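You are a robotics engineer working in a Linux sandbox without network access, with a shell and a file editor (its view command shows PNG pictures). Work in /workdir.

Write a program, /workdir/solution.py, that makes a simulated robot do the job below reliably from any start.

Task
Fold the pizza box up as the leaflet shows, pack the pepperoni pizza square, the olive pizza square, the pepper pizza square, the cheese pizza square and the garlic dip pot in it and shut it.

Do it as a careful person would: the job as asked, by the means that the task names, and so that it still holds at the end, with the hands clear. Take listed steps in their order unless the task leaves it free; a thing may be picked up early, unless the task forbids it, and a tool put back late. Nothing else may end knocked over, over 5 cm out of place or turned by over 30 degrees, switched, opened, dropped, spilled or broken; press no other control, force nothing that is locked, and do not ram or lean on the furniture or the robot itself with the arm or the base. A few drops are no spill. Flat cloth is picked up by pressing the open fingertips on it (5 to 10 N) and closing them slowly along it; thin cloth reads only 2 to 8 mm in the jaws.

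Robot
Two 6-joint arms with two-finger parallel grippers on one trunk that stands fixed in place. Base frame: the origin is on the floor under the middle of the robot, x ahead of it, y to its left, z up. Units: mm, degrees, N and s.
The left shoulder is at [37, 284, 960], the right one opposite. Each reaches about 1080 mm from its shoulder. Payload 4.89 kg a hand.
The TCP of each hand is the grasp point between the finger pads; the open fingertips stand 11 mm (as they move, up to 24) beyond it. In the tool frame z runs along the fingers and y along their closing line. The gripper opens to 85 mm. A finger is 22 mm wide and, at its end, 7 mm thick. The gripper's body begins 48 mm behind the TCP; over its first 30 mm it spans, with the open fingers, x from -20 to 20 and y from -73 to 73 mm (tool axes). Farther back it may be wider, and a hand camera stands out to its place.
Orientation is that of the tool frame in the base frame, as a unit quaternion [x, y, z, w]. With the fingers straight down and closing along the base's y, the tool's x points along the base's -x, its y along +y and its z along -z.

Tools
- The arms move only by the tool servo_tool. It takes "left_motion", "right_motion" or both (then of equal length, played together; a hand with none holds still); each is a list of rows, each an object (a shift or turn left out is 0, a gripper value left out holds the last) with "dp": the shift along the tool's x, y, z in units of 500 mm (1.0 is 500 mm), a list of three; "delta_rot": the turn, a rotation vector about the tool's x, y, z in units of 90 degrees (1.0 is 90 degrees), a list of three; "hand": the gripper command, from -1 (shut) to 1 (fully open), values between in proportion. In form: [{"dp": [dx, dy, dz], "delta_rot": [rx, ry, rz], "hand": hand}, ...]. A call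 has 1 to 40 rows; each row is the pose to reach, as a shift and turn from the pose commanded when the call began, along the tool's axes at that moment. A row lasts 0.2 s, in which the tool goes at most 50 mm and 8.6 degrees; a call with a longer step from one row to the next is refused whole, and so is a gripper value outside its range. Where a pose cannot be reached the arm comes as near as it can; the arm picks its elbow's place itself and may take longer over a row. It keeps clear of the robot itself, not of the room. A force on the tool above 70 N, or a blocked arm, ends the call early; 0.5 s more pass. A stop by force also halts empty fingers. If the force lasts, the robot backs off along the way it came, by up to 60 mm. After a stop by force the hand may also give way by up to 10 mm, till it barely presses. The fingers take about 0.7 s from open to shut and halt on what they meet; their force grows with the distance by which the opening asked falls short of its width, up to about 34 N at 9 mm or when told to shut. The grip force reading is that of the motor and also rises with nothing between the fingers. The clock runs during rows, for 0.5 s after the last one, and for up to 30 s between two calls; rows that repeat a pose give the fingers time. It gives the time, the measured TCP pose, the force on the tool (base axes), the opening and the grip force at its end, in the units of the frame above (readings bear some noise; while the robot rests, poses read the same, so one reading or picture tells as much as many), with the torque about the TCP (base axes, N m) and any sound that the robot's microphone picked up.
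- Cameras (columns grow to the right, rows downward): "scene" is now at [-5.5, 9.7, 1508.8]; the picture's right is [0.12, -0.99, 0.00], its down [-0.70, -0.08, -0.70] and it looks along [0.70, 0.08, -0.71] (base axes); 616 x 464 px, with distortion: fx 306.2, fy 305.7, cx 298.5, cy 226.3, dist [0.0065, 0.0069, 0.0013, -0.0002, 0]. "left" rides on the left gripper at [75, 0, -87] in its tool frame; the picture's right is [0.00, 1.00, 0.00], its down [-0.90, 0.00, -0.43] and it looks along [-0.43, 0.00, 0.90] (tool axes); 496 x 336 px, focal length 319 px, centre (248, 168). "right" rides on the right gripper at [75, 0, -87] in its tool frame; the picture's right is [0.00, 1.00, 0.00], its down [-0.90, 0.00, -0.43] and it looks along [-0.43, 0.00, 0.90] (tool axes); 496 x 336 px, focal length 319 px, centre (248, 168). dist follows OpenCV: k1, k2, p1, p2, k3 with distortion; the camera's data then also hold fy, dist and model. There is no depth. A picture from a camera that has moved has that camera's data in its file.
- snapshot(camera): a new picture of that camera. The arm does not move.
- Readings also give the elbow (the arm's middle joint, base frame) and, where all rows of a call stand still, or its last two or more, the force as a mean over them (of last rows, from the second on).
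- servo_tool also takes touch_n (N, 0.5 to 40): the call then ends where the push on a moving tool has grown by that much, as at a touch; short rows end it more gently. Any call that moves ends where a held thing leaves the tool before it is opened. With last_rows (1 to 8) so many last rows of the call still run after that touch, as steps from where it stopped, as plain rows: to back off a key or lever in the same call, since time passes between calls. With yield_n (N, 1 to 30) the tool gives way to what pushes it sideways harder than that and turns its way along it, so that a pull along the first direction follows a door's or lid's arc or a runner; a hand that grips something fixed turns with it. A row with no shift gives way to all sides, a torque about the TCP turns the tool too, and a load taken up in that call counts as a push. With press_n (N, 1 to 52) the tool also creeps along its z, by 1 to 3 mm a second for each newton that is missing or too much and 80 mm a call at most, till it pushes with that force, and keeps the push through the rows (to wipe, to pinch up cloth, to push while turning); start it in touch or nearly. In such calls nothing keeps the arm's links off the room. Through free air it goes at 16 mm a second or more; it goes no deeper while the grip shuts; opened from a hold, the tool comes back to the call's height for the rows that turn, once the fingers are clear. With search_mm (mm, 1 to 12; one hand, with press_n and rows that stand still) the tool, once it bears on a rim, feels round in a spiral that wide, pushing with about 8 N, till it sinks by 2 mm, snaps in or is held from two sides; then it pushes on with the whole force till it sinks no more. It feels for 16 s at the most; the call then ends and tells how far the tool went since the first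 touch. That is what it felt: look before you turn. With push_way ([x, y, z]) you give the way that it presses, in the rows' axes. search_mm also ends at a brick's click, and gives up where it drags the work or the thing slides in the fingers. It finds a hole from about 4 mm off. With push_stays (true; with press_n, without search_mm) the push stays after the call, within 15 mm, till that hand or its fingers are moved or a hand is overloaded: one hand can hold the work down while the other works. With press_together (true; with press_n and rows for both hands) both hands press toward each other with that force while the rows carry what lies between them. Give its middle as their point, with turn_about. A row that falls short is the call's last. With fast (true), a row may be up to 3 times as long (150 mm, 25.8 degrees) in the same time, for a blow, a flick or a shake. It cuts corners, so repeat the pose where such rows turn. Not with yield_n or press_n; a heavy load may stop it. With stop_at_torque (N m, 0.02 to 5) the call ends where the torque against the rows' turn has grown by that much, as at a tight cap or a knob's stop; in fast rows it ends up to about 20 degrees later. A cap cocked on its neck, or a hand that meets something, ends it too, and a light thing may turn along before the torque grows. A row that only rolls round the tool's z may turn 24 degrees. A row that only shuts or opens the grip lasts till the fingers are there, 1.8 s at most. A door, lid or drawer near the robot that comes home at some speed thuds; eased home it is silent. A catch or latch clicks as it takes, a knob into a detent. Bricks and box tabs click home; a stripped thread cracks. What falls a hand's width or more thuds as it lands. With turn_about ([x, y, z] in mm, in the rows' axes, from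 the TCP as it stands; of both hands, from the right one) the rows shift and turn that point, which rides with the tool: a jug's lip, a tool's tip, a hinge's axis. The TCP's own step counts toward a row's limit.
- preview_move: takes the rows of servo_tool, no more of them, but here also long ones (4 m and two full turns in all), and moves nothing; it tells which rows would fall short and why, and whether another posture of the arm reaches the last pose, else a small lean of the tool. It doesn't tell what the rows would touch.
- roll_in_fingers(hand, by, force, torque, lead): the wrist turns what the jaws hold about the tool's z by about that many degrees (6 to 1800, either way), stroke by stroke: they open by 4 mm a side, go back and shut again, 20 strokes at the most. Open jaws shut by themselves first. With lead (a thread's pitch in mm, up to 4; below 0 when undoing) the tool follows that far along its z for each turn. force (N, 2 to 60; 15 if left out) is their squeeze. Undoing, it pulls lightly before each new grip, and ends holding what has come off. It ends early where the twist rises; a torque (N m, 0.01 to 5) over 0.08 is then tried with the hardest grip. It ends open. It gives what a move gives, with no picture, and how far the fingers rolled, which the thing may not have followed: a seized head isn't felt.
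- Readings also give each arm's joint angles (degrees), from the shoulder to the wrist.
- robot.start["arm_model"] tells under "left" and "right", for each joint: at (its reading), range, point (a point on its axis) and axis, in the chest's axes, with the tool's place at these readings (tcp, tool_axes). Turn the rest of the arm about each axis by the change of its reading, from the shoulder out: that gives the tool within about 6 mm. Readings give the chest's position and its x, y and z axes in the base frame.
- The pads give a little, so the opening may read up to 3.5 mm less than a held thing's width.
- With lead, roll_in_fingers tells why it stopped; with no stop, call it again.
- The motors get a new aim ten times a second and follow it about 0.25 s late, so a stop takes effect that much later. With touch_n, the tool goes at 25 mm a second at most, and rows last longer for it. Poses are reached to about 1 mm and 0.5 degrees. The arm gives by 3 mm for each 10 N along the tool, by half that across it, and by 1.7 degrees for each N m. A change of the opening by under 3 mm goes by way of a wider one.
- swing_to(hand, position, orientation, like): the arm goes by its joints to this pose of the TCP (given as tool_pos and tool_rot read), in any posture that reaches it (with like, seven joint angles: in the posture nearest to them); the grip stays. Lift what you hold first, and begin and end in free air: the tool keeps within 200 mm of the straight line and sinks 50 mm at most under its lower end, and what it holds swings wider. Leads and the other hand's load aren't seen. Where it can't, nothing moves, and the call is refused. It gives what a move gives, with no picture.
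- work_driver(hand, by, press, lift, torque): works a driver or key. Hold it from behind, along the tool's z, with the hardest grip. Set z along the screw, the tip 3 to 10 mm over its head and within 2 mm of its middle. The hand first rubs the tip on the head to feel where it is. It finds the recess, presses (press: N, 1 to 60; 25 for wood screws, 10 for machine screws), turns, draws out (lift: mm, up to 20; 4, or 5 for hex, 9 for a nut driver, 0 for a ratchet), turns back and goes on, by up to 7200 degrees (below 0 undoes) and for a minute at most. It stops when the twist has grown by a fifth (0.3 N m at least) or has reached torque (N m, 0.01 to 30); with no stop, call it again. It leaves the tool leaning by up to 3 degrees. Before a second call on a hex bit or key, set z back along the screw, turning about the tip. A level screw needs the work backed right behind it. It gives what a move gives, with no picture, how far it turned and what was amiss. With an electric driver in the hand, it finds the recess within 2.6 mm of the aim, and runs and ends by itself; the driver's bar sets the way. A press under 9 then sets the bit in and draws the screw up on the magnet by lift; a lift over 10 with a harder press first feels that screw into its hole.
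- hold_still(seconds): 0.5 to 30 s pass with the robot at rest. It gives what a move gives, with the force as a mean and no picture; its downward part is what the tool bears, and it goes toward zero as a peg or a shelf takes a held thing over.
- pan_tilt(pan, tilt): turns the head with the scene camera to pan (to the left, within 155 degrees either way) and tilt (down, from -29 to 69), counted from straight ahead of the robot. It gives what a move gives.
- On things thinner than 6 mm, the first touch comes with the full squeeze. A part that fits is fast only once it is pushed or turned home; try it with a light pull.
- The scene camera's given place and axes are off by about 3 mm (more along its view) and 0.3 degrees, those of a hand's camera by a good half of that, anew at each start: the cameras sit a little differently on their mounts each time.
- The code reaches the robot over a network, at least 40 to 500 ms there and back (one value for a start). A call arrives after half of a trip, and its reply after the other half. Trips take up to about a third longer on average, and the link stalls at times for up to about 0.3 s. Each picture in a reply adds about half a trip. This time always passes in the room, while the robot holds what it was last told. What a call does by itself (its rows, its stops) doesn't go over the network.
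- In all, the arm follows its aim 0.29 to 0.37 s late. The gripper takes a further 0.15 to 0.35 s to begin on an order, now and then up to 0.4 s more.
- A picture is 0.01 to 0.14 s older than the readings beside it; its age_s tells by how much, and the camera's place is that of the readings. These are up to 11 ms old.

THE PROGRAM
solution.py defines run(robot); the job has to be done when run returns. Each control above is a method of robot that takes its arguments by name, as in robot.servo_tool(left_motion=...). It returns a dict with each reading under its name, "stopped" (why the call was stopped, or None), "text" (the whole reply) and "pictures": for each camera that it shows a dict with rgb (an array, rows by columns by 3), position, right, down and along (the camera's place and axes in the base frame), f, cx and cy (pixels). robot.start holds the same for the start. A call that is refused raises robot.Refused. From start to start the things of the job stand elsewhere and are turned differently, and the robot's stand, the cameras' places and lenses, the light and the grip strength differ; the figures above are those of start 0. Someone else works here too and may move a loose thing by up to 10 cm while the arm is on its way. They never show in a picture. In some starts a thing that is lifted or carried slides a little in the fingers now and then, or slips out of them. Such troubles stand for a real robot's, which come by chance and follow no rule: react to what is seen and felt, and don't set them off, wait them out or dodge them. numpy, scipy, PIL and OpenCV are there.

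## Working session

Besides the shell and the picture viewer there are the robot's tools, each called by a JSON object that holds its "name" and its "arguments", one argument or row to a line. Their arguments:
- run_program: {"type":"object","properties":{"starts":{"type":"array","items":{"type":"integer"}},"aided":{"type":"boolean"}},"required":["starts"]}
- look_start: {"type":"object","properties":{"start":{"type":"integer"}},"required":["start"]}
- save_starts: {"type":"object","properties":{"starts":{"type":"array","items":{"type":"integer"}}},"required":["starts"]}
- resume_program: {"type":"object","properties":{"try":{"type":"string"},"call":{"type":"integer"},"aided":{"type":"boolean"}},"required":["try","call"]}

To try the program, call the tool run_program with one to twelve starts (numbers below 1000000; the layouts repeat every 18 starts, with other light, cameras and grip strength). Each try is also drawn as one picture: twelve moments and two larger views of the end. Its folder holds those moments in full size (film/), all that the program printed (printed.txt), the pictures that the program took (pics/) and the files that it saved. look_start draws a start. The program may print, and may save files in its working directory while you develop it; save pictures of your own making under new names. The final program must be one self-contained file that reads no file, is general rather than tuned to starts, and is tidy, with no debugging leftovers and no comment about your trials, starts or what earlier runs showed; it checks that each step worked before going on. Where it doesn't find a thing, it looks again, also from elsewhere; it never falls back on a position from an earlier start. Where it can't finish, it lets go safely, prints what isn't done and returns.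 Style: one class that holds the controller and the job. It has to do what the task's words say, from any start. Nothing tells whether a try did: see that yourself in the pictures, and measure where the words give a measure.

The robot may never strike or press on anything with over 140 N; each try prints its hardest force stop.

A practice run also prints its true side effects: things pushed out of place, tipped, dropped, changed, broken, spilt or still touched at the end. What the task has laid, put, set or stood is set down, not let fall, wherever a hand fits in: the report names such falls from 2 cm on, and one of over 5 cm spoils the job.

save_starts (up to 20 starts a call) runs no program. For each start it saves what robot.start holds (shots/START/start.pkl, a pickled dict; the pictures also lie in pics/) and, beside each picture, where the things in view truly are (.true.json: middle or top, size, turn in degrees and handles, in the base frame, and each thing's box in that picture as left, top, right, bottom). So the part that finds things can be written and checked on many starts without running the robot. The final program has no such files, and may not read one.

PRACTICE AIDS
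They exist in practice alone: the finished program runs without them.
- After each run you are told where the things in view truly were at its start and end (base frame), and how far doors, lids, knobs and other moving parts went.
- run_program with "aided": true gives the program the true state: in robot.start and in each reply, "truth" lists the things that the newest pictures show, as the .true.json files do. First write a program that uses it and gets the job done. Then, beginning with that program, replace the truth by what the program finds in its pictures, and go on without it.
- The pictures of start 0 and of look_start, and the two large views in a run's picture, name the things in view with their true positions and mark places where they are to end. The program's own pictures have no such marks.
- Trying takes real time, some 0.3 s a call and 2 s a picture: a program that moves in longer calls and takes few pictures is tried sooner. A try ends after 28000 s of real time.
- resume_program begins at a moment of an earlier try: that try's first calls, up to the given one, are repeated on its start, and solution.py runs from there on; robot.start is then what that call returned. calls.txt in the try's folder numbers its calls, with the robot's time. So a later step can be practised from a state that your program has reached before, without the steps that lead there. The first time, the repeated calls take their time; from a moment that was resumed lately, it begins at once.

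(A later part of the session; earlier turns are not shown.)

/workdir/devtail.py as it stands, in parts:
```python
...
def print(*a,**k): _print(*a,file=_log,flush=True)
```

```bash
cd /workdir && sed -n 320,376p runs/058_start310/calls.txt | paste - - - | cut -c1-150; echo; sed -n 305,365p runs/058_start311/calls.txt | paste - - - | cut -c1-150; ls runs/058_start311/pics | grep png | tail -22; ls runs/058_start310/pics | grep png | tail -22
```

```text
320 746.0 s servo_tool	321 748.5 s servo_tool	322 750.9 s servo_tool
323 752.4 s servo_tool	324 755.7 s servo_tool	325 757.0 s servo_tool
326 760.8 s servo_tool	327 761.2 s snapshot	328 761.8 s snapshot
329 766.1 s servo_tool	330 770.2 s servo_tool	331 770.6 s snapshot
332 771.3 s snapshot	333 775.2 s servo_tool	334 775.6 s snapshot
335 779.0 s servo_tool	336 779.4 s snapshot	337 781.4 s servo_tool
338 783.9 s servo_tool	339 786.6 s servo_tool	340 788.2 s servo_tool
341 790.3 s servo_tool	342 791.6 s servo_tool	343 792.0 s snapshot
344 794.7 s servo_tool	345 798.9 s servo_tool	346 800.8 s servo_tool
347 802.8 s servo_tool	348 806.3 s servo_tool	349 806.7 s snapshot
350 807.4 s snapshot	351 812.5 s servo_tool	352 817.1 s servo_tool
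353 817.5 s snapshot	354 818.2 s snapshot	355 822.8 s servo_tool
356 827.0 s servo_tool	357 829.1 s servo_tool	358 830.8 s servo_tool
359 836.3 s servo_tool	360 838.8 s servo_tool	361 841.6 s servo_tool
362 847.7 s servo_tool	363 850.6 s servo_tool	364 853.1 s servo_tool
365 857.1 s servo_tool	366 860.6 s servo_tool	367 862.3 s servo_tool
368 866.2 s hold_still	369 870.7 s servo_tool	370 872.4 s servo_tool
371 874.9 s servo_tool	372 876.4 s servo_tool	373 880.2 s servo_tool
374 882.7 s servo_tool	375 884.1 s servo_tool	376 886.2 s servo_tool

305 607.8 s snapshot	306 611.5 s servo_tool	307 615.1 s servo_tool
308 615.2 s snapshot	309 615.3 s snapshot	310 618.4 s servo_tool
311 618.5 s snapshot	312 620.5 s servo_tool	313 620.6 s snapshot
314 624.7 s servo_tool	315 624.7 s snapshot	316 626.2 s servo_tool
317 628.3 s servo_tool	318 630.8 s servo_tool	319 632.1 s servo_tool
320 633.6 s servo_tool	321 634.5 s servo_tool	322 634.5 s snapshot
323 636.5 s servo_tool	324 639.7 s servo_tool	325 641.4 s servo_tool
326 643.0 s servo_tool	327 646.2 s servo_tool	328 646.2 s snapshot
329 646.3 s snapshot	330 650.9 s servo_tool	331 654.2 s servo_tool
332 654.2 s snapshot	333 654.3 s snapshot	334 655.6 s servo_tool
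335 661.4 s servo_tool	336 664.0 s servo_tool	337 666.5 s servo_tool
338 667.7 s servo_tool	339 669.8 s servo_tool	340 671.3 s servo_tool
341 676.7 s servo_tool	342 676.8 s snapshot	343 676.9 s snapshot
344 681.0 s servo_tool	345 684.9 s servo_tool	346 686.6 s servo_tool
347 687.9 s servo_tool	348 693.0 s servo_tool	349 695.1 s servo_tool
350 697.6 s servo_tool	351 703.3 s servo_tool	352 705.8 s servo_tool
353 707.9 s servo_tool	354 711.5 s servo_tool	355 714.0 s servo_tool
356 715.3 s servo_tool	357 718.9 s hold_still	358 723.0 s servo_tool
359 724.3 s servo_tool	360 726.6 s servo_tool	361 727.7 s servo_tool
362 731.0 s servo_tool	363 733.1 s servo_tool	364 734.2 s servo_tool
365 735.9 s servo_tool		
308_right.png
315_scene.png
321_scene.png
322_right.png
325_scene.png
326_right.png
328_right.png
330_right.png
339_scene.png
340_left.png
343_scene.png
344_right.png
346_right.png
348_right.png
350_right.png
357_scene.png
363_scene.png
364_right.png
367_scene.png
368_left.png
377_scene.png
378_left.png
329_scene.png
330_right.png
332_right.png
334_right.png
341_scene.png
347_scene.png
348_right.png
351_scene.png
352_right.png
354_right.png
356_right.png
365_scene.png
366_left.png
369_scene.png
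370_right.png
372_right.png
374_right.png
381_scene.png
387_scene.png
388_right.png
391_scene.png
392_left.png
```

```bash
cd /workdir && sed -n 285,316p runs/058_start311/calls.txt | paste - - - | cut -c1-150; sed -n 305,322p runs/058_start310/calls.txt | paste - - - | cut -c1-150; python3 - <<'EOF'
from PIL import Image, ImageDraw
rows=[('058_start311',['322_right','326_right','328_right','330_right','344_right','346_right','348_right','350_right']),('058_start310',['348_right','352_right','354_right','356_right','370_right','372_right','374_right','388_right'])]
W,H=496,336
im=Image.new('RGB',(W*4,H*4))
k=0
for r,ns in rows:
    for n in ns:
        p=Image.open(f'runs/{r}/pics/{n}.png').convert('RGB'); ImageDraw.Draw(p).text((4,4),r+' '+n,fill=(255,255,0))
        im.paste(p,((k%4)*W,(k//4)*H)); k+=1
im.save('v/a.png')
EOF
```

```text
285 580.8 s servo_tool	286 580.9 s snapshot	287 581.0 s snapshot
288 583.5 s servo_tool	289 584.4 s servo_tool	290 584.5 s snapshot
291 584.6 s snapshot	292 588.3 s servo_tool	293 588.4 s snapshot
294 591.4 s servo_tool	295 591.4 s snapshot	296 593.8 s servo_tool
297 595.9 s servo_tool	298 598.0 s servo_tool	299 600.1 s servo_tool
300 601.2 s servo_tool	301 603.5 s servo_tool	302 604.4 s servo_tool
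303 607.6 s servo_tool	304 607.7 s snapshot	305 607.8 s snapshot
306 611.5 s servo_tool	307 615.1 s servo_tool	308 615.2 s snapshot
309 615.3 s snapshot	310 618.4 s servo_tool	311 618.5 s snapshot
312 620.5 s servo_tool	313 620.6 s snapshot	314 624.7 s servo_tool
315 624.7 s snapshot	316 626.2 s servo_tool	
305 722.0 s servo_tool	306 724.1 s servo_tool	307 726.2 s servo_tool
308 727.9 s servo_tool	309 728.3 s snapshot	310 729.0 s snapshot
311 731.3 s servo_tool	312 732.6 s servo_tool	313 733.0 s snapshot
314 733.6 s snapshot	315 737.4 s servo_tool	316 737.8 s snapshot
317 741.0 s servo_tool	318 741.4 s snapshot	319 743.5 s servo_tool
320 746.0 s servo_tool	321 748.5 s servo_tool	322 750.9 s servo_tool
```

View /workdir/v/a.png

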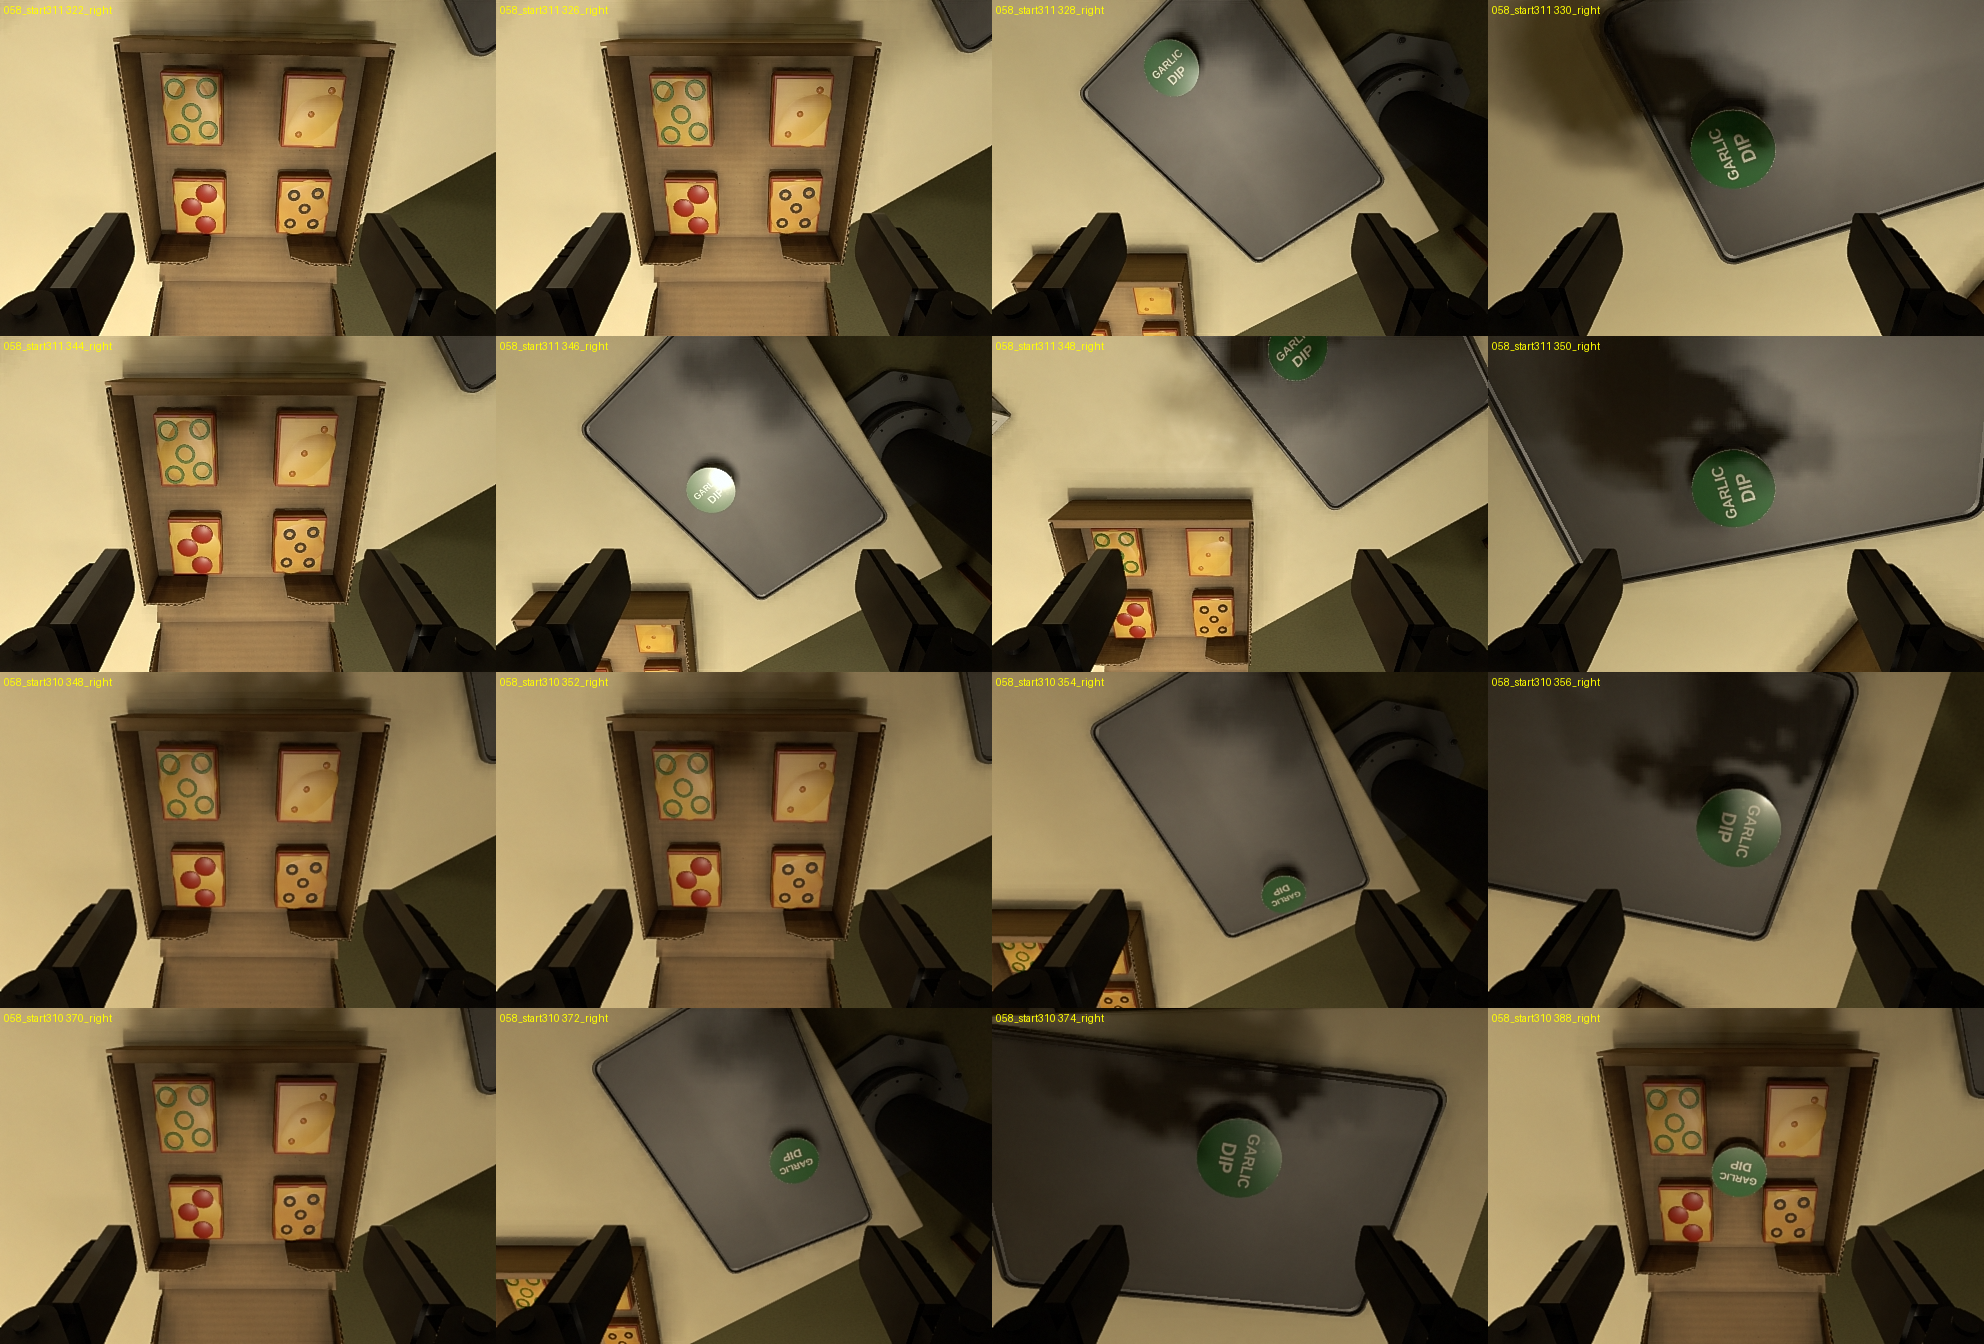

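```bash
cd /workdir && cat > ends.py <<'EOF'
import sys,glob
from PIL import Image, ImageDraw
dirs=sorted(glob.glob(f'runs/{sys.argv[1]}_*'))
im=Image.new('RGB',(4*480,3*400))
for k,d in enumerate(dirs):
    p=Image.open(sorted(glob.glob(d+'/film/*.png'))[-1]).convert('RGB'); w,h=p.size
    p=p.crop((int(w*.27),int(h*.2),int(w*.73),int(h*.7))).resize((480,400),Image.LANCZOS)
    ImageDraw.Draw(p).text((4,4),d[5:],fill=(255,255,0)); im.paste(p,((k%4)*480,(k//4)*400))
im.save('v/a.png')
im=Image.new('RGB',(4*496,3*336))
for k,d in enumerate(dirs):
    f=sorted(glob.glob(d+'/pics/*_right.png'))[-1]
    p=Image.open(f).convert('RGB'); ImageDraw.Draw(p).text((4,4),f[5:],fill=(255,255,0)); im.paste(p,((k%4)*496,(k//4)*336))
im.save('v/b.png')
EOF
python3 ends.py 058
```

```text
(no output)
```

View /workdir/v/a.png

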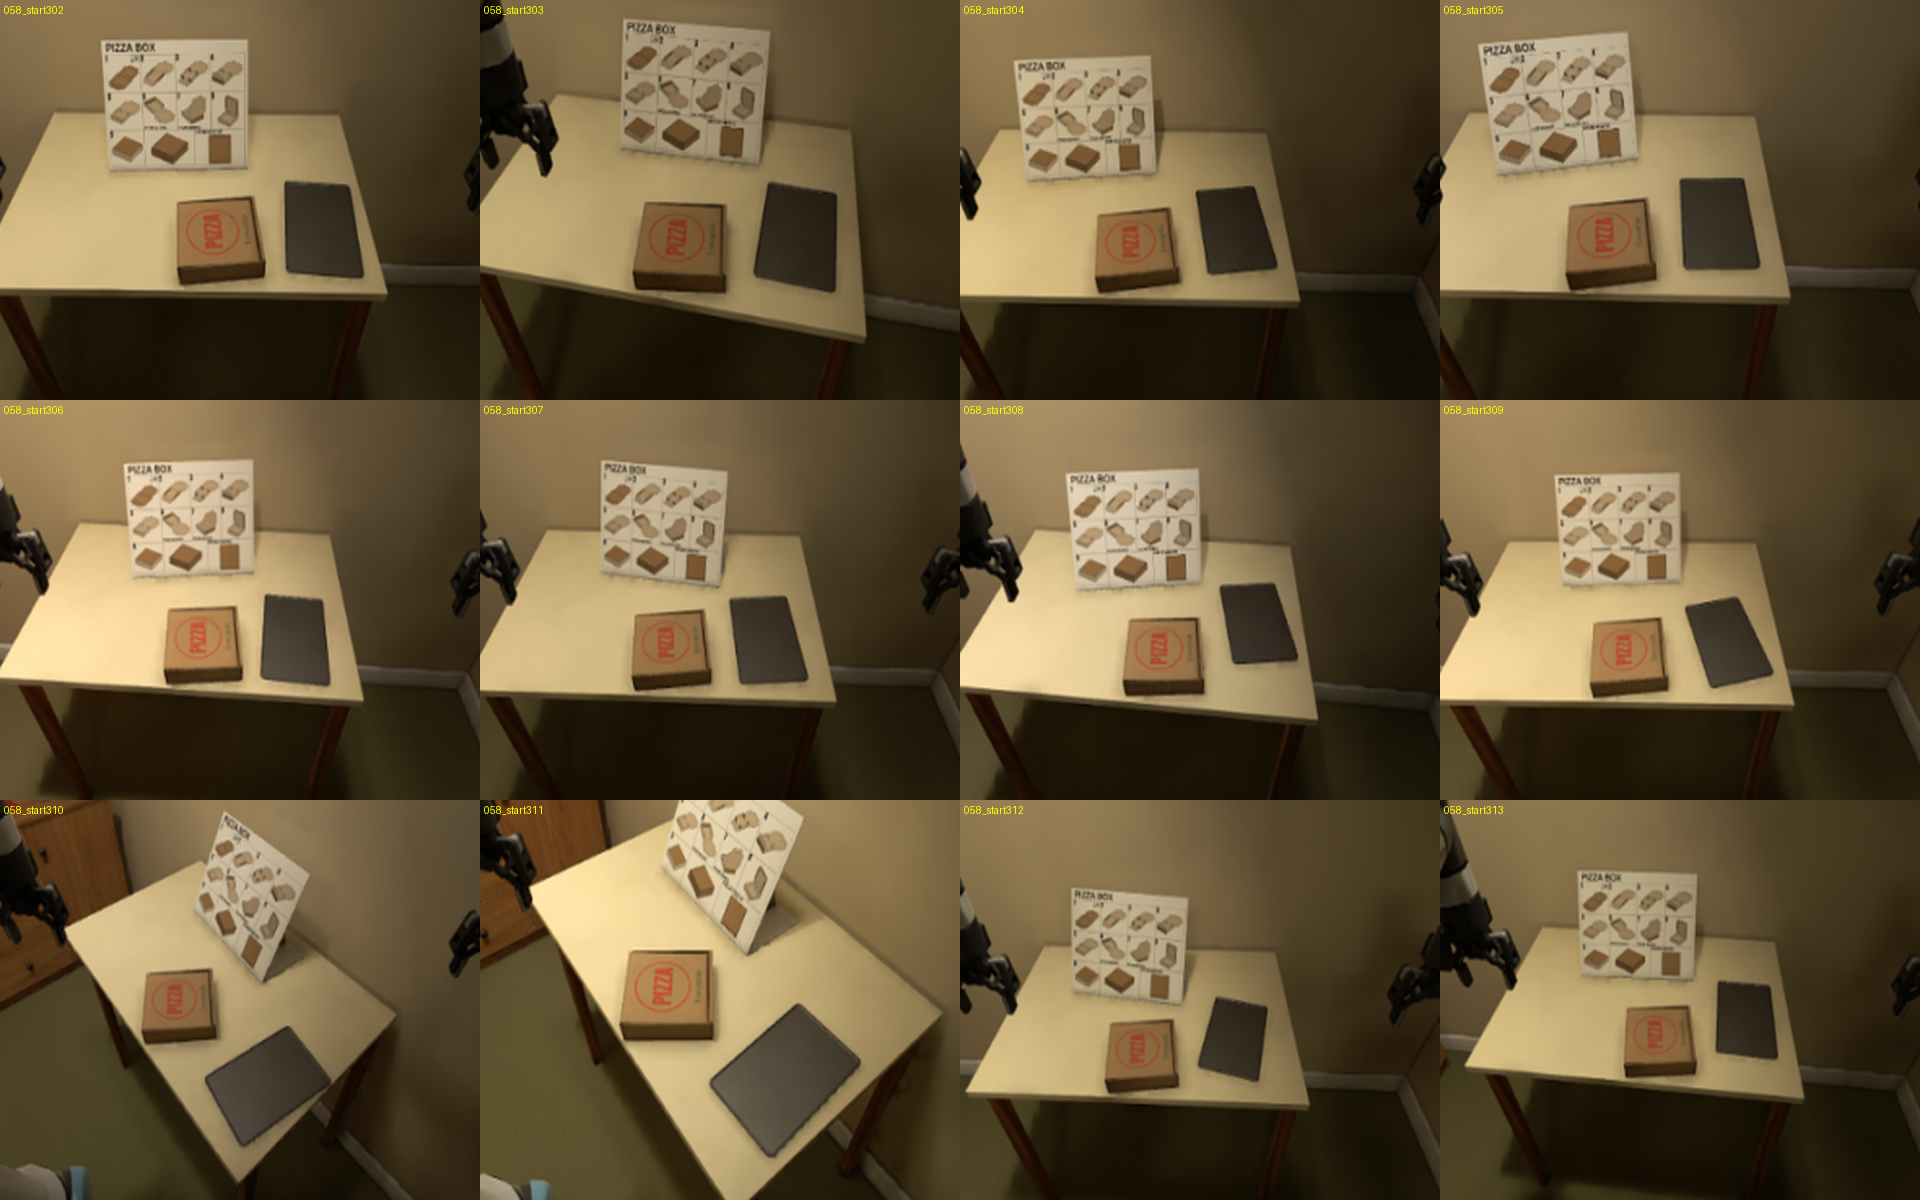

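View /workdir/v/b.png

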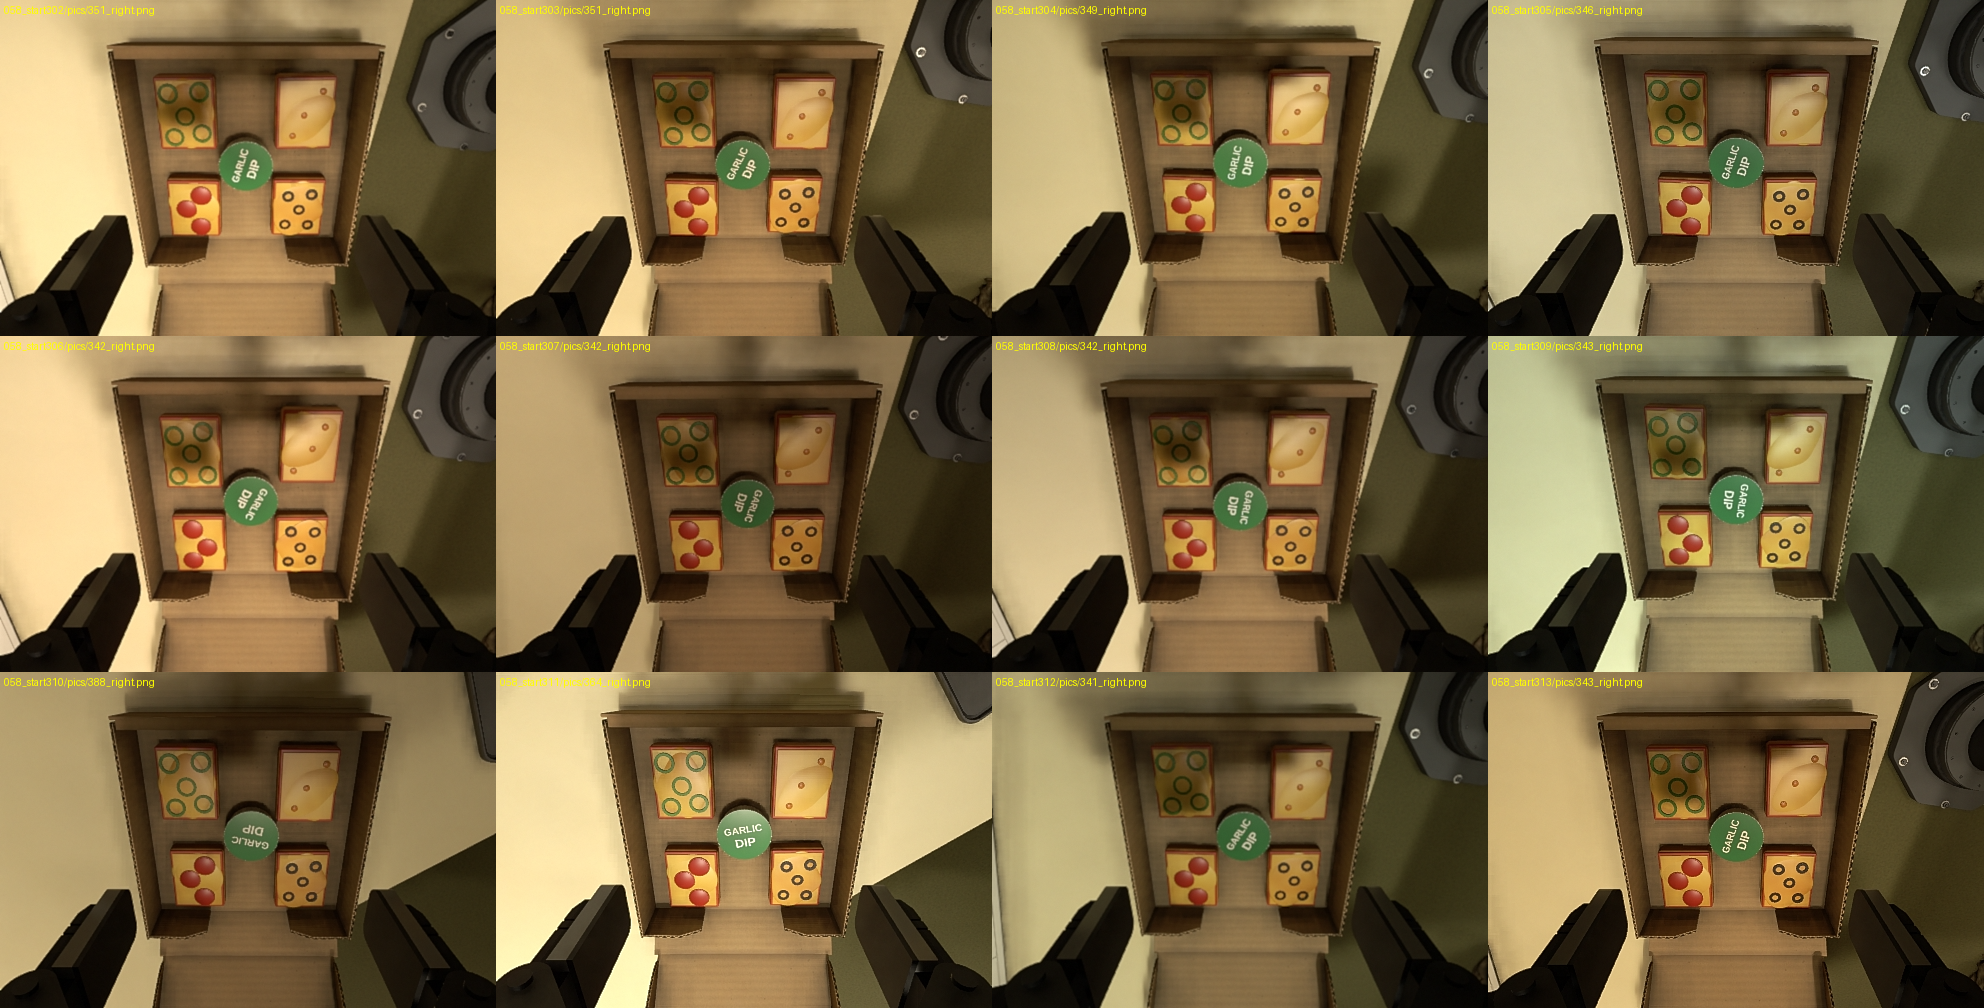

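```bash
cd /workdir && cmp final.py solution.py && echo same && python3 -c "print([(s,s%18) for s in (314,315,316,317,318,319,5008,5009,5016,7003,7007,7014)])"
```

```text
same
[(314, 8), (315, 9), (316, 10), (317, 11), (318, 12), (319, 13), (5008, 4), (5009, 5), (5016, 12), (7003, 1), (7007, 5), (7014, 12)]
```

{"name": "run_program", "arguments": {
  "starts": [314,315,316,317,318,319,5008,5009,5016,7003,7007,7014]
}}

```text
start 314: the program ran to its end; ended at 676 s after 335 calls; force stops 0; side effects: none; picture: runs/061_start314/film.png
truly, at the start (base frame, mm): pizza box middle [755.0, 176.0, 741.0], turned 23.0 degrees; pepperoni pizza square middle [692.0, -109.0, 754.0], turned -89.0 degrees; pizza box inside top [754.0, 178.0, 743.0], turned 23.0 degrees; olive pizza square middle [690.0, -197.0, 754.0], turned -94.0 degrees; pepper pizza square middle [792.0, -112.0, 754.0], turned -96.0 degrees; cheese pizza square middle [790.0, -200.0, 754.0], turned -90.0 degrees; garlic dip pot middle [888.0, -159.0, 754.0], turned -92.0 degrees; pizza box back wall middle [705.0, 292.0, 741.0], turned to -0.0 degrees (shut 90.0, open 0.0); pizza box lid middle [658.0, 403.0, 741.0], turned to -0.0 degrees (shut 90.0, open 0.0); pizza box right back ear middle [816.0, 339.0, 741.0], turned to 0.0 degrees (shut 90.0, open 0.0); pizza box right lid wing middle [759.0, 450.0, 741.0], turned to 0.0 degrees (shut 90.0, open 0.0); pizza box left back ear middle [595.0, 244.0, 741.0], turned to 0.0 degrees (shut 90.0, open 0.0); pizza box left lid wing middle [555.0, 363.0, 741.0], turned to 0.0 degrees (shut 90.0, open 0.0); pizza box right side middle [866.0, 224.0, 741.0], turned to 0.0 degrees (shut 90.0, open 0.0); pizza box lid flap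 middle [613.0, 510.0, 741.0], turned to 0.0 degrees (shut 90.0, open 0.0); pizza box left side middle [644.0, 129.0, 741.0], turned to 0.0 degrees (shut 90.0, open 0.0)
truly, at the end (base frame, mm): pizza box middle [701.0, 115.0, 741.0], turned 9.0 degrees; pepperoni pizza square middle [743.0, 173.0, 753.0], turned 10.0 degrees; pizza box inside top [701.0, 117.0, 743.0], turned 9.0 degrees; olive pizza square middle [642.0, 155.0, 753.0], turned 9.0 degrees; pepper pizza square middle [758.0, 79.0, 753.0], turned 9.0 degrees; cheese pizza square middle [657.0, 62.0, 753.0], turned 9.0 degrees; garlic dip pot middle [701.0, 120.0, 753.0], turned -100.0 degrees; pizza box left back ear middle [616.0, 201.0, 766.0], turned to 89.5 degrees (shut 90.0, open 0.0); pizza box back wall middle [684.0, 216.0, 766.0], turned to 87.5 degrees (shut 90.0, open 0.0)
truly, parts that move: pizza box back wall turns from 90 (shut) to 0 (open) degrees: -0 at the start, -0 to 90.5 on the way, 87.5 at the end; pizza box lid turns from 90 (shut) to 0 (open) degrees: -0 at the start, -0.1 to 94.5 on the way, 94.4 at the end; pizza box right back ear turns from 90 (shut) to 0 (open) degrees: 0 at the start, -21.9 to 161.8 on the way, 89.5 at the end; pizza box right lid wing turns from 90 (shut) to 0 (open) degrees: 0 at the start, 0 to 172 on the way, 95.9 at the end; pizza box left back ear turns from 90 (shut) to 0 (open) degrees: 0 at the start, -23.1 to 164.3 on the way, 89.5 at the end; pizza box left lid wing turns from 90 (shut) to 0 (open) degrees: 0 at the start, -0.1 to 171.9 on the way, 95.9 at the end; pizza box right side turns from 90 (shut) to 0 (open) degrees: 0 at the start, 0 to 144.2 on the way, 89.6 at the end; pizza box lid flap turns from 90 (shut) to 0 (open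) degrees: 0 at the start, -21.2 to 115.3 on the way, 85.3 at the end
The box is folded, packed and shut.

start 315: the program ran to its end; ended at 678 s after 340 calls; force stops 0; side effects: none; picture: runs/061_start315/film.png
truly, at the start (base frame, mm): pizza box middle [787.0, 197.0, 741.0], turned 32.0 degrees; pepperoni pizza square middle [883.0, -181.0, 754.0], turned 87.0 degrees; pizza box inside top [786.0, 198.0, 743.0], turned 32.0 degrees; olive pizza square middle [892.0, -93.0, 754.0], turned 82.0 degrees; pepper pizza square middle [783.0, -170.0, 754.0], turned 80.0 degrees; cheese pizza square middle [793.0, -83.0, 754.0], turned 86.0 degrees; garlic dip pot middle [692.0, -116.0, 754.0], turned 84.0 degrees; pizza box left back ear middle [619.0, 240.0, 741.0], turned to 0.0 degrees (shut 90.0, open 0.0); pizza box left lid wing middle [562.0, 350.0, 741.0], turned to 0.0 degrees (shut 90.0, open 0.0); baking tray middle [791.0, -127.0, 744.0], turned 84.0 degrees; pizza box left side middle [684.0, 133.0, 741.0], turned to 0.0 degrees (shut 90.0, open 0.0); pizza box back wall middle [721.0, 304.0, 741.0], turned to 0.0 degrees (shut 90.0, open 0.0); pizza box lid middle [658.0, 406.0, 741.0], turned to 0.0 degrees (shut 90.0, open 0.0); pizza box lid flap middle [597.0, 505.0, 741.0], turned to -0.0 degrees (shut 90.0, open 0.0); pizza box left front ear middle [752.0, 25.0, 741.0], turned to -0.0 degrees (shut 90.0, open 0.0)
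truly, at the end (base frame, mm): pizza box middle [702.0, 153.0, 741.0], turned 8.0 degrees; pepperoni pizza square middle [746.0, 213.0, 753.0], turned -173.0 degrees; pizza box inside top [702.0, 155.0, 743.0], turned 8.0 degrees; olive pizza square middle [644.0, 198.0, 753.0], turned -172.0 degrees; pepper pizza square middle [760.0, 115.0, 753.0], turned -172.0 degrees; cheese pizza square middle [659.0, 102.0, 753.0], turned -173.0 degrees; garlic dip pot middle [699.0, 155.0, 753.0], turned 67.0 degrees; pizza box left back ear middle [620.0, 242.0, 766.0], turned to 89.6 degrees (shut 90.0, open 0.0); pizza box back wall middle [688.0, 255.0, 766.0], turned to 87.5 degrees (shut 90.0, open 0.0); pizza box left lid wing middle [612.0, 146.0, 767.0], turned to 94.7 degrees (shut 90.0, open 0.0); pizza box left side middle [607.0, 140.0, 766.0], turned to 89.6 degrees (shut 90.0, open 0.0)
truly, parts that move: pizza box left back ear turns from 90 (shut) to 0 (open) degrees: 0 at the start, -23.9 to 162.5 on the way, 89.6 at the end; pizza box left lid wing turns from 90 (shut) to 0 (open) degrees: 0 at the start, -0.3 to 172 on the way, 94.7 at the end; pizza box left side turns from 90 (shut) to 0 (open) degrees: 0 at the start, 0 to 144.9 on the way, 89.6 at the end; pizza box back wall turns from 90 (shut) to 0 (open) degrees: 0 at the start, 0 to 90.5 on the way, 87.5 at the end; pizza box lid turns from 90 (shut) to 0 (open) degrees: 0 at the start, -0.2 to 94.4 on the way, 94.4 at the end; pizza box lid flap turns from 90 (shut) to 0 (open) degrees: -0 at the start, -18.6 to 114.5 on the way, 85.3 at the end; pizza box left front ear turns from 90 (shut) to 0 (open) degrees: -0 at the start, -23.9 to 162.3 on the way, 89.6 at the end; pizza box right side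 turns from 90 (shut) to 0 (open) degrees: 0 at the start, 0 to 145.4 on the way, 89.6 at the end
The box is folded, packed and shut.

start 316: the program ran to its end; ended at 668 s after 335 calls; force stops 0; side effects: none; picture: runs/061_start316/film.png
truly, at the start (base frame, mm): pizza box middle [717.0, 258.0, 741.0], turned 2.0 degrees; pepperoni pizza square middle [965.0, -190.0, 754.0], turned 78.0 degrees; pizza box inside top [717.0, 260.0, 743.0], turned 2.0 degrees; olive pizza square middle [987.0, -105.0, 754.0], turned 73.0 degrees; pepper pizza square middle [868.0, -165.0, 754.0], turned 71.0 degrees; cheese pizza square middle [890.0, -80.0, 754.0], turned 77.0 degrees; garlic dip pot middle [785.0, -98.0, 754.0], turned 75.0 degrees; pizza box left back ear middle [593.0, 379.0, 741.0], turned to 0.0 degrees (shut 90.0, open 0.0); pizza box left side middle [596.0, 254.0, 741.0], turned to 0.0 degrees (shut 90.0, open 0.0); pizza box back wall middle [713.0, 384.0, 741.0], turned to -0.0 degrees (shut 90.0, open 0.0); pizza box left lid wing middle [598.0, 504.0, 741.0], turned to 0.0 degrees (shut 90.0, open 0.0); pizza box lid middle [709.0, 504.0, 741.0], turned to 0.0 degrees (shut 90.0, open 0.0); pizza box left front ear middle [601.0, 127.0, 741.0], turned to -0.0 degrees (shut 90.0, open 0.0); pizza box right back ear middle [833.0, 387.0, 741.0], turned to 0.0 degrees (shut 90.0, open 0.0); pizza box front wall middle [721.0, 132.0, 741.0], turned to -0.0 degrees (shut 90.0, open 0.0); pizza box right side middle [838.0, 262.0, 741.0], turned to 0.0 degrees (shut 90.0, open 0.0)
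truly, at the end (base frame, mm): pizza box middle [698.0, 175.0, 741.0], turned 9.0 degrees; pepperoni pizza square middle [741.0, 234.0, 753.0], turned -172.0 degrees; pizza box inside top [697.0, 177.0, 743.0], turned 9.0 degrees; olive pizza square middle [639.0, 218.0, 753.0], turned -171.0 degrees; pepper pizza square middle [755.0, 138.0, 753.0], turned -171.0 degrees; cheese pizza square middle [654.0, 122.0, 753.0], turned -171.0 degrees; garlic dip pot middle [694.0, 179.0, 753.0], turned 61.0 degrees; pizza box left back ear middle [613.0, 261.0, 766.0], turned to 89.5 degrees (shut 90.0, open 0.0); pizza box back wall middle [681.0, 277.0, 766.0], turned to 87.5 degrees (shut 90.0, open 0.0); pizza box left lid wing middle [608.0, 165.0, 767.0], turned to 95.9 degrees (shut 90.0, open 0.0); pizza box left side middle [602.0, 160.0, 766.0], turned to 89.6 degrees (shut 90.0, open 0.0); pizza box lid middle [697.0, 182.0, 786.0], turned to 94.4 degrees (shut 90.0, open 0.0); pizza box right back ear middle [751.0, 284.0, 766.0], turned to 89.5 degrees (shut 90.0, open 0.0)
truly, parts that move: pizza box left back ear turns from 90 (shut) to 0 (open) degrees: 0 at the start, -23.3 to 164.3 on the way, 89.5 at the end; pizza box left side turns from 90 (shut) to 0 (open) degrees: 0 at the start, 0 to 144.7 on the way, 89.6 at the end; pizza box back wall turns from 90 (shut) to 0 (open) degrees: -0 at the start, -0.1 to 90.5 on the way, 87.5 at the end; pizza box left lid wing turns from 90 (shut) to 0 (open) degrees: 0 at the start, 0 to 172 on the way, 95.9 at the end; pizza box lid turns from 90 (shut) to 0 (open) degrees: 0 at the start, -0.1 to 94.4 on the way, 94.4 at the end; pizza box left front ear turns from 90 (shut) to 0 (open) degrees: -0 at the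 start, -23.3 to 163.2 on the way, 89.6 at the end; pizza box right back ear turns from 90 (shut) to 0 (open) degrees: 0 at the start, -26.2 to 162 on the way, 89.5 at the end; pizza box front wall turns from 90 (shut) to 0 (open) degrees: -0 at the start, -0 to 92.6 on the way, 89.5 at the end
The box is folded, packed and shut.

start 317: the program ran to its end; ended at 760 s after 336 calls; force stops 0; side effects: none; picture: runs/061_start317/film.png
truly, at the start (base frame, mm): pizza box middle [786.0, 144.0, 741.0], turned -6.0 degrees; pepperoni pizza square middle [851.0, -191.0, 754.0], turned -82.0 degrees; pizza box inside top [786.0, 146.0, 743.0], turned -6.0 degrees; olive pizza square middle [859.0, -279.0, 754.0], turned -87.0 degrees; pepper pizza square middle [951.0, -183.0, 754.0], turned -89.0 degrees; cheese pizza square middle [958.0, -270.0, 754.0], turned -83.0 degrees; garlic dip pot middle [1051.0, -218.0, 754.0], turned -85.0 degrees; pizza box left back ear middle [680.0, 282.0, 741.0], turned to 0.0 degrees (shut 90.0, open 0.0); pizza box left side middle [666.0, 158.0, 741.0], turned to 0.0 degrees (shut 90.0, open 0.0); pizza box back wall middle [800.0, 269.0, 741.0], turned to -0.0 degrees (shut 90.0, open 0.0); pizza box left lid wing middle [703.0, 405.0, 741.0], turned to 0.0 degrees (shut 90.0, open 0.0); pizza box lid middle [813.0, 389.0, 741.0], turned to 0.0 degrees (shut 90.0, open 0.0); pizza box left front ear middle [652.0, 31.0, 741.0], turned to -0.0 degrees (shut 90.0, open 0.0); pizza box front wall middle [772.0, 19.0, 741.0], turned to -0.0 degrees (shut 90.0, open 0.0); pizza box right back ear middle [919.0, 255.0, 741.0], turned to 0.0 degrees (shut 90.0, open 0.0); pizza box right side middle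 [906.0, 131.0, 741.0], turned to 0.0 degrees (shut 90.0, open 0.0)
truly, at the end (base frame, mm): pizza box middle [697.0, 26.0, 741.0], turned 8.0 degrees; pepperoni pizza square middle [741.0, 87.0, 753.0], turned 7.0 degrees; pizza box inside top [697.0, 28.0, 743.0], turned 8.0 degrees; olive pizza square middle [640.0, 71.0, 753.0], turned 7.0 degrees; pepper pizza square middle [752.0, -13.0, 753.0], turned 7.0 degrees; cheese pizza square middle [653.0, -27.0, 753.0], turned 7.0 degrees; garlic dip pot middle [696.0, 28.0, 753.0], turned -90.0 degrees
truly, parts that move: pizza box left back ear turns from 90 (shut) to 0 (open) degrees: 0 at the start, -25.4 to 164.8 on the way, 89.5 at the end; pizza box left side turns from 90 (shut) to 0 (open) degrees: 0 at the start, 0 to 145.4 on the way, 89.5 at the end; pizza box back wall turns from 90 (shut) to 0 (open) degrees: -0 at the start, -0.1 to 90.5 on the way, 88.5 at the end; pizza box left lid wing turns from 90 (shut) to 0 (open) degrees: 0 at the start, -0.1 to 172 on the way, 96.5 at the end; pizza box lid turns from 90 (shut) to 0 (open) degrees: 0 at the start, -0.2 to 93.5 on the way, 93.5 at the end; pizza box left front ear turns from 90 (shut) to 0 (open) degrees: -0 at the start, -25.4 to 162.4 on the way, 89.6 at the end; pizza box front wall turns from 90 (shut) to 0 (open) degrees: -0 at the start, -0.2 to 92.5 on the way, 89.4 at the end; pizza box right back ear turns from 90 (shut) to 0 (open) degrees: 0 at the start, -24.4 to 161.9 on the way, 89.5 at the end
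The box is folded, packed and shut.

start 318: the program ran to its end; ended at 768 s after 334 calls; force stops 0; side effects: none; picture: runs/061_start318/film.png
truly, at the start (base frame, mm): pizza box middle [702.0, 177.0, 741.0], turned -35.0 degrees; pepperoni pizza square middle [636.0, -210.0, 754.0], turned 56.0 degrees; pizza box inside top [703.0, 179.0, 743.0], turned -35.0 degrees; olive pizza square middle [688.0, -140.0, 754.0], turned 51.0 degrees; pepper pizza square middle [556.0, -150.0, 754.0], turned 49.0 degrees; cheese pizza square middle [608.0, -80.0, 754.0], turned 55.0 degrees; garlic dip pot middle [505.0, -57.0, 754.0], turned 53.0 degrees; pizza box left front ear middle [530.0, 143.0, 741.0], turned to -0.0 degrees (shut 90.0, open 0.0); pizza box left side middle [604.0, 247.0, 741.0], turned to 0.0 degrees (shut 90.0, open 0.0); pizza box front wall middle [630.0, 75.0, 741.0], turned to -0.0 degrees (shut 90.0, open 0.0); pizza box wall top middle [614.0, 52.0, 741.0], turned to 0.0 degrees (shut 90.0, open 0.0); baking tray middle [584.0, -117.0, 744.0], turned 53.0 degrees; pizza box inner wall middle [599.0, 30.0, 741.0], turned to 0.0 degrees (shut 90.0, open 0.0); pizza box left back ear middle [676.0, 349.0, 741.0], turned to 0.0 degrees (shut 90.0, open 0.0); pizza box back wall middle [775.0, 280.0, 741.0], turned to -0.0 degrees (shut 90.0, open 0.0); pizza box right front ear middle [727.0, 4.0, 741.0], turned to -0.0 degrees (shut 90.0, open 0.0)
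truly, at the end (base frame, mm): pizza box middle [673.0, 211.0, 741.0], turned 7.0 degrees; pepperoni pizza square middle [716.0, 268.0, 753.0], turned -174.0 degrees; pizza box inside top [672.0, 213.0, 743.0], turned 7.0 degrees; olive pizza square middle [616.0, 255.0, 753.0], turned -173.0 degrees; pepper pizza square middle [728.0, 172.0, 753.0], turned -172.0 degrees; cheese pizza square middle [628.0, 159.0, 753.0], turned -172.0 degrees; garlic dip pot middle [670.0, 214.0, 753.0], turned 21.0 degrees; pizza box left back ear middle [591.0, 299.0, 766.0], turned to 89.6 degrees (shut 90.0, open 0.0); pizza box back wall middle [659.0, 313.0, 766.0], turned to 87.5 degrees (shut 90.0, open 0.0); pizza box left lid wing middle [583.0, 204.0, 767.0], turned to 95.2 degrees (shut 90.0, open 0.0); pizza box left side middle [577.0, 198.0, 766.0], turned to 89.6 degrees (shut 90.0, open 0.0); pizza box lid middle [672.0, 218.0, 786.0], turned to 94.4 degrees (shut 90.0, open 0.0); pizza box right back ear middle [729.0, 317.0, 766.0], turned to 89.6 degrees (shut 90.0, open 0.0)
truly, parts that move: pizza box left front ear turns from 90 (shut) to 0 (open) degrees: -0 at the start, -22.8 to 164 on the way, 89.6 at the end; pizza box left side turns from 90 (shut) to 0 (open) degrees: 0 at the start, 0 to 144.4 on the way, 89.6 at the end; pizza box front wall turns from 90 (shut) to 0 (open) degrees: -0 at the start, -0.2 to 92.4 on the way, 89.4 at the end; pizza box wall top turns from 90 (shut) to 0 (open) degrees: 0 at the start, 0 to 84 on the way, 83.5 at the end; pizza box inner wall turns from 90 (shut) to 0 (open) degrees: 0 at the start, 0 to 122.9 on the way, 95.6 at the end; pizza box left back ear turns from 90 (shut) to 0 (open) degrees: 0 at the start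, -22.8 to 164.6 on the way, 89.6 at the end; pizza box back wall turns from 90 (shut) to 0 (open) degrees: -0 at the start, -0 to 90.5 on the way, 87.5 at the end; pizza box right front ear turns from 90 (shut) to 0 (open) degrees: -0 at the start, -25.6 to 164.9 on the way, 89.6 at the end
The box is folded, packed and shut.

start 319: the program ran to its end; ended at 681 s after 334 calls; force stops 0; side effects: none; picture: runs/061_start319/film.png
truly, at the start (base frame, mm): pizza box middle [794.0, 83.0, 741.0], turned 18.0 degrees; pepperoni pizza square middle [949.0, -285.0, 754.0], turned 96.0 degrees; pizza box inside top [794.0, 84.0, 743.0], turned 18.0 degrees; olive pizza square middle [945.0, -197.0, 754.0], turned 91.0 degrees; pepper pizza square middle [849.0, -290.0, 754.0], turned 89.0 degrees; cheese pizza square middle [845.0, -202.0, 754.0], turned 95.0 degrees; garlic dip pot middle [750.0, -251.0, 754.0], turned 93.0 degrees; pizza box left back ear middle [641.0, 165.0, 741.0], turned to 0.0 degrees (shut 90.0, open 0.0); pizza box left lid wing middle [612.0, 286.0, 741.0], turned to 0.0 degrees (shut 90.0, open 0.0); pizza box left side middle [680.0, 46.0, 741.0], turned to 0.0 degrees (shut 90.0, open 0.0); pizza box back wall middle [756.0, 202.0, 741.0], turned to -0.0 degrees (shut 90.0, open 0.0); pizza box lid middle [719.0, 317.0, 741.0], turned to 0.0 degrees (shut 90.0, open 0.0); pizza box left front ear middle [719.0, -76.0, 741.0], turned to -0.0 degrees (shut 90.0, open 0.0); pizza box lid flap middle [683.0, 427.0, 741.0], turned to 0.0 degrees (shut 90.0, open 0.0); pizza box front wall middle [833.0, -37.0, 741.0], turned to -0.0 degrees (shut 90.0, open 0.0); pizza box right back ear middle [871.0, 239.0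, 741.0], turned to 0.0 degrees (shut 90.0, open 0.0)
truly, at the end (base frame, mm): pizza box middle [701.0, 18.0, 741.0], turned 8.0 degrees; pepperoni pizza square middle [745.0, 78.0, 753.0], turned -171.0 degrees; pizza box inside top [701.0, 20.0, 743.0], turned 8.0 degrees; olive pizza square middle [642.0, 60.0, 753.0], turned -171.0 degrees; pepper pizza square middle [758.0, -21.0, 753.0], turned -172.0 degrees; cheese pizza square middle [657.0, -33.0, 753.0], turned -170.0 degrees; garlic dip pot middle [701.0, 22.0, 753.0], turned 88.0 degrees
truly, parts that move: pizza box left back ear turns from 90 (shut) to 0 (open) degrees: 0 at the start, -22.9 to 165.2 on the way, 89.6 at the end; pizza box left lid wing turns from 90 (shut) to 0 (open) degrees: 0 at the start, -0.3 to 171.8 on the way, 96 at the end; pizza box left side turns from 90 (shut) to 0 (open) degrees: 0 at the start, 0 to 144.5 on the way, 89.6 at the end; pizza box back wall turns from 90 (shut) to 0 (open) degrees: -0 at the start, -0.1 to 90.5 on the way, 87.5 at the end; pizza box lid turns from 90 (shut) to 0 (open) degrees: 0 at the start, -0.1 to 94.4 on the way, 94.4 at the end; pizza box left front ear turns from 90 (shut) to 0 (open) degrees: -0 at the start, -23 to 164.7 on the way, 89.6 at the end; pizza box lid flap turns from 90 (shut) to 0 (open) degrees: 0 at the start, -18.2 to 114.8 on the way, 85.3 at the end; pizza box front wall turns from 90 (shut) to 0 (open) degrees: -0 at the start, -0.2 to 92.9 on the way, 89.4 at the end
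The box is folded, packed and shut.

start 5008: the program ran to its end; ended at 698 s after 335 calls; force stops 0; side effects: none; picture: runs/061_start5008/film.png
truly, at the start (base frame, mm): pizza box middle [733.0, 188.0, 741.0], turned -7.0 degrees; pepperoni pizza square middle [505.0, -167.0, 754.0], turned 40.0 degrees; pizza box inside top [733.0, 190.0, 743.0], turned -7.0 degrees; olive pizza square middle [576.0, -115.0, 754.0], turned 35.0 degrees; pepper pizza square middle [446.0, -87.0, 754.0], turned 33.0 degrees; cheese pizza square middle [517.0, -34.0, 754.0], turned 39.0 degrees; garlic dip pot middle [423.0, 17.0, 754.0], turned 37.0 degrees; pizza box left side middle [613.0, 204.0, 741.0], turned to 0.0 degrees (shut 90.0, open 0.0); pizza box left back ear middle [629.0, 328.0, 741.0], turned to 0.0 degrees (shut 90.0, open 0.0); baking tray middle [483.0, -63.0, 744.0], turned 37.0 degrees; pizza box left front ear middle [597.0, 77.0, 741.0], turned to 0.0 degrees (shut 90.0, open 0.0); pizza box back wall middle [748.0, 313.0, 741.0], turned to -0.0 degrees (shut 90.0, open 0.0); pizza box left lid wing middle [654.0, 450.0, 741.0], turned to 0.0 degrees (shut 90.0, open 0.0); pizza box front wall middle [717.0, 64.0, 741.0], turned to -0.0 degrees (shut 90.0, open 0.0); pizza box inner wall middle [710.0, 10.0, 741.0], turned to 0.0 degrees (shut 90.0, open 0.0); pizza box wall top middle [713.0, 36.0, 741.0], turned to -0.0 degrees (shut 90.0, open 0.0)
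truly, at the end (base frame, mm): pizza box middle [663.0, 205.0, 741.0], turned 7.0 degrees; pepperoni pizza square middle [706.0, 263.0, 753.0], turned 7.0 degrees; pizza box inside top [662.0, 207.0, 743.0], turned 7.0 degrees; olive pizza square middle [606.0, 249.0, 753.0], turned 8.0 degrees; pepper pizza square middle [720.0, 167.0, 753.0], turned 8.0 degrees; cheese pizza square middle [618.0, 153.0, 753.0], turned 7.0 degrees; garlic dip pot middle [661.0, 208.0, 753.0], turned -6.0 degrees; pizza box left back ear middle [581.0, 294.0, 766.0], turned to 89.6 degrees (shut 90.0, open 0.0); pizza box back wall middle [649.0, 307.0, 766.0], turned to 87.5 degrees (shut 90.0, open 0.0); pizza box left lid wing middle [572.0, 198.0, 768.0], turned to 94.3 degrees (shut 90.0, open 0.0); pizza box left side middle [567.0, 192.0, 766.0], turned to 89.5 degrees (shut 90.0, open 0.0); pizza box lid middle [662.0, 212.0, 787.0], turned to 94.2 degrees (shut 90.0, open 0.0); pizza box right back ear middle [719.0, 312.0, 766.0], turned to 89.6 degrees (shut 90.0, open 0.0)
truly, parts that move: pizza box left side turns from 90 (shut) to 0 (open) degrees: 0 at the start, 0 to 145.1 on the way, 89.5 at the end; pizza box left back ear turns from 90 (shut) to 0 (open) degrees: 0 at the start, -24.5 to 164 on the way, 89.6 at the end; pizza box left front ear turns from 90 (shut) to 0 (open) degrees: 0 at the start, -24.5 to 163.7 on the way, 89.6 at the end; pizza box back wall turns from 90 (shut) to 0 (open) degrees: -0 at the start, -0 to 90.5 on the way, 87.5 at the end; pizza box left lid wing turns from 90 (shut) to 0 (open) degrees: 0 at the start, 0 to 169 on the way, 94.3 at the end; pizza box front wall turns from 90 (shut) to 0 (open) degrees: -0 at the start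, -0.2 to 92.4 on the way, 89.5 at the end; pizza box inner wall turns from 90 (shut) to 0 (open) degrees: 0 at the start, 0 to 125.7 on the way, 95.4 at the end; pizza box wall top turns from 90 (shut) to 0 (open) degrees: -0 at the start, -0 to 85.2 on the way, 85.1 at the end
The box is folded, packed and shut.

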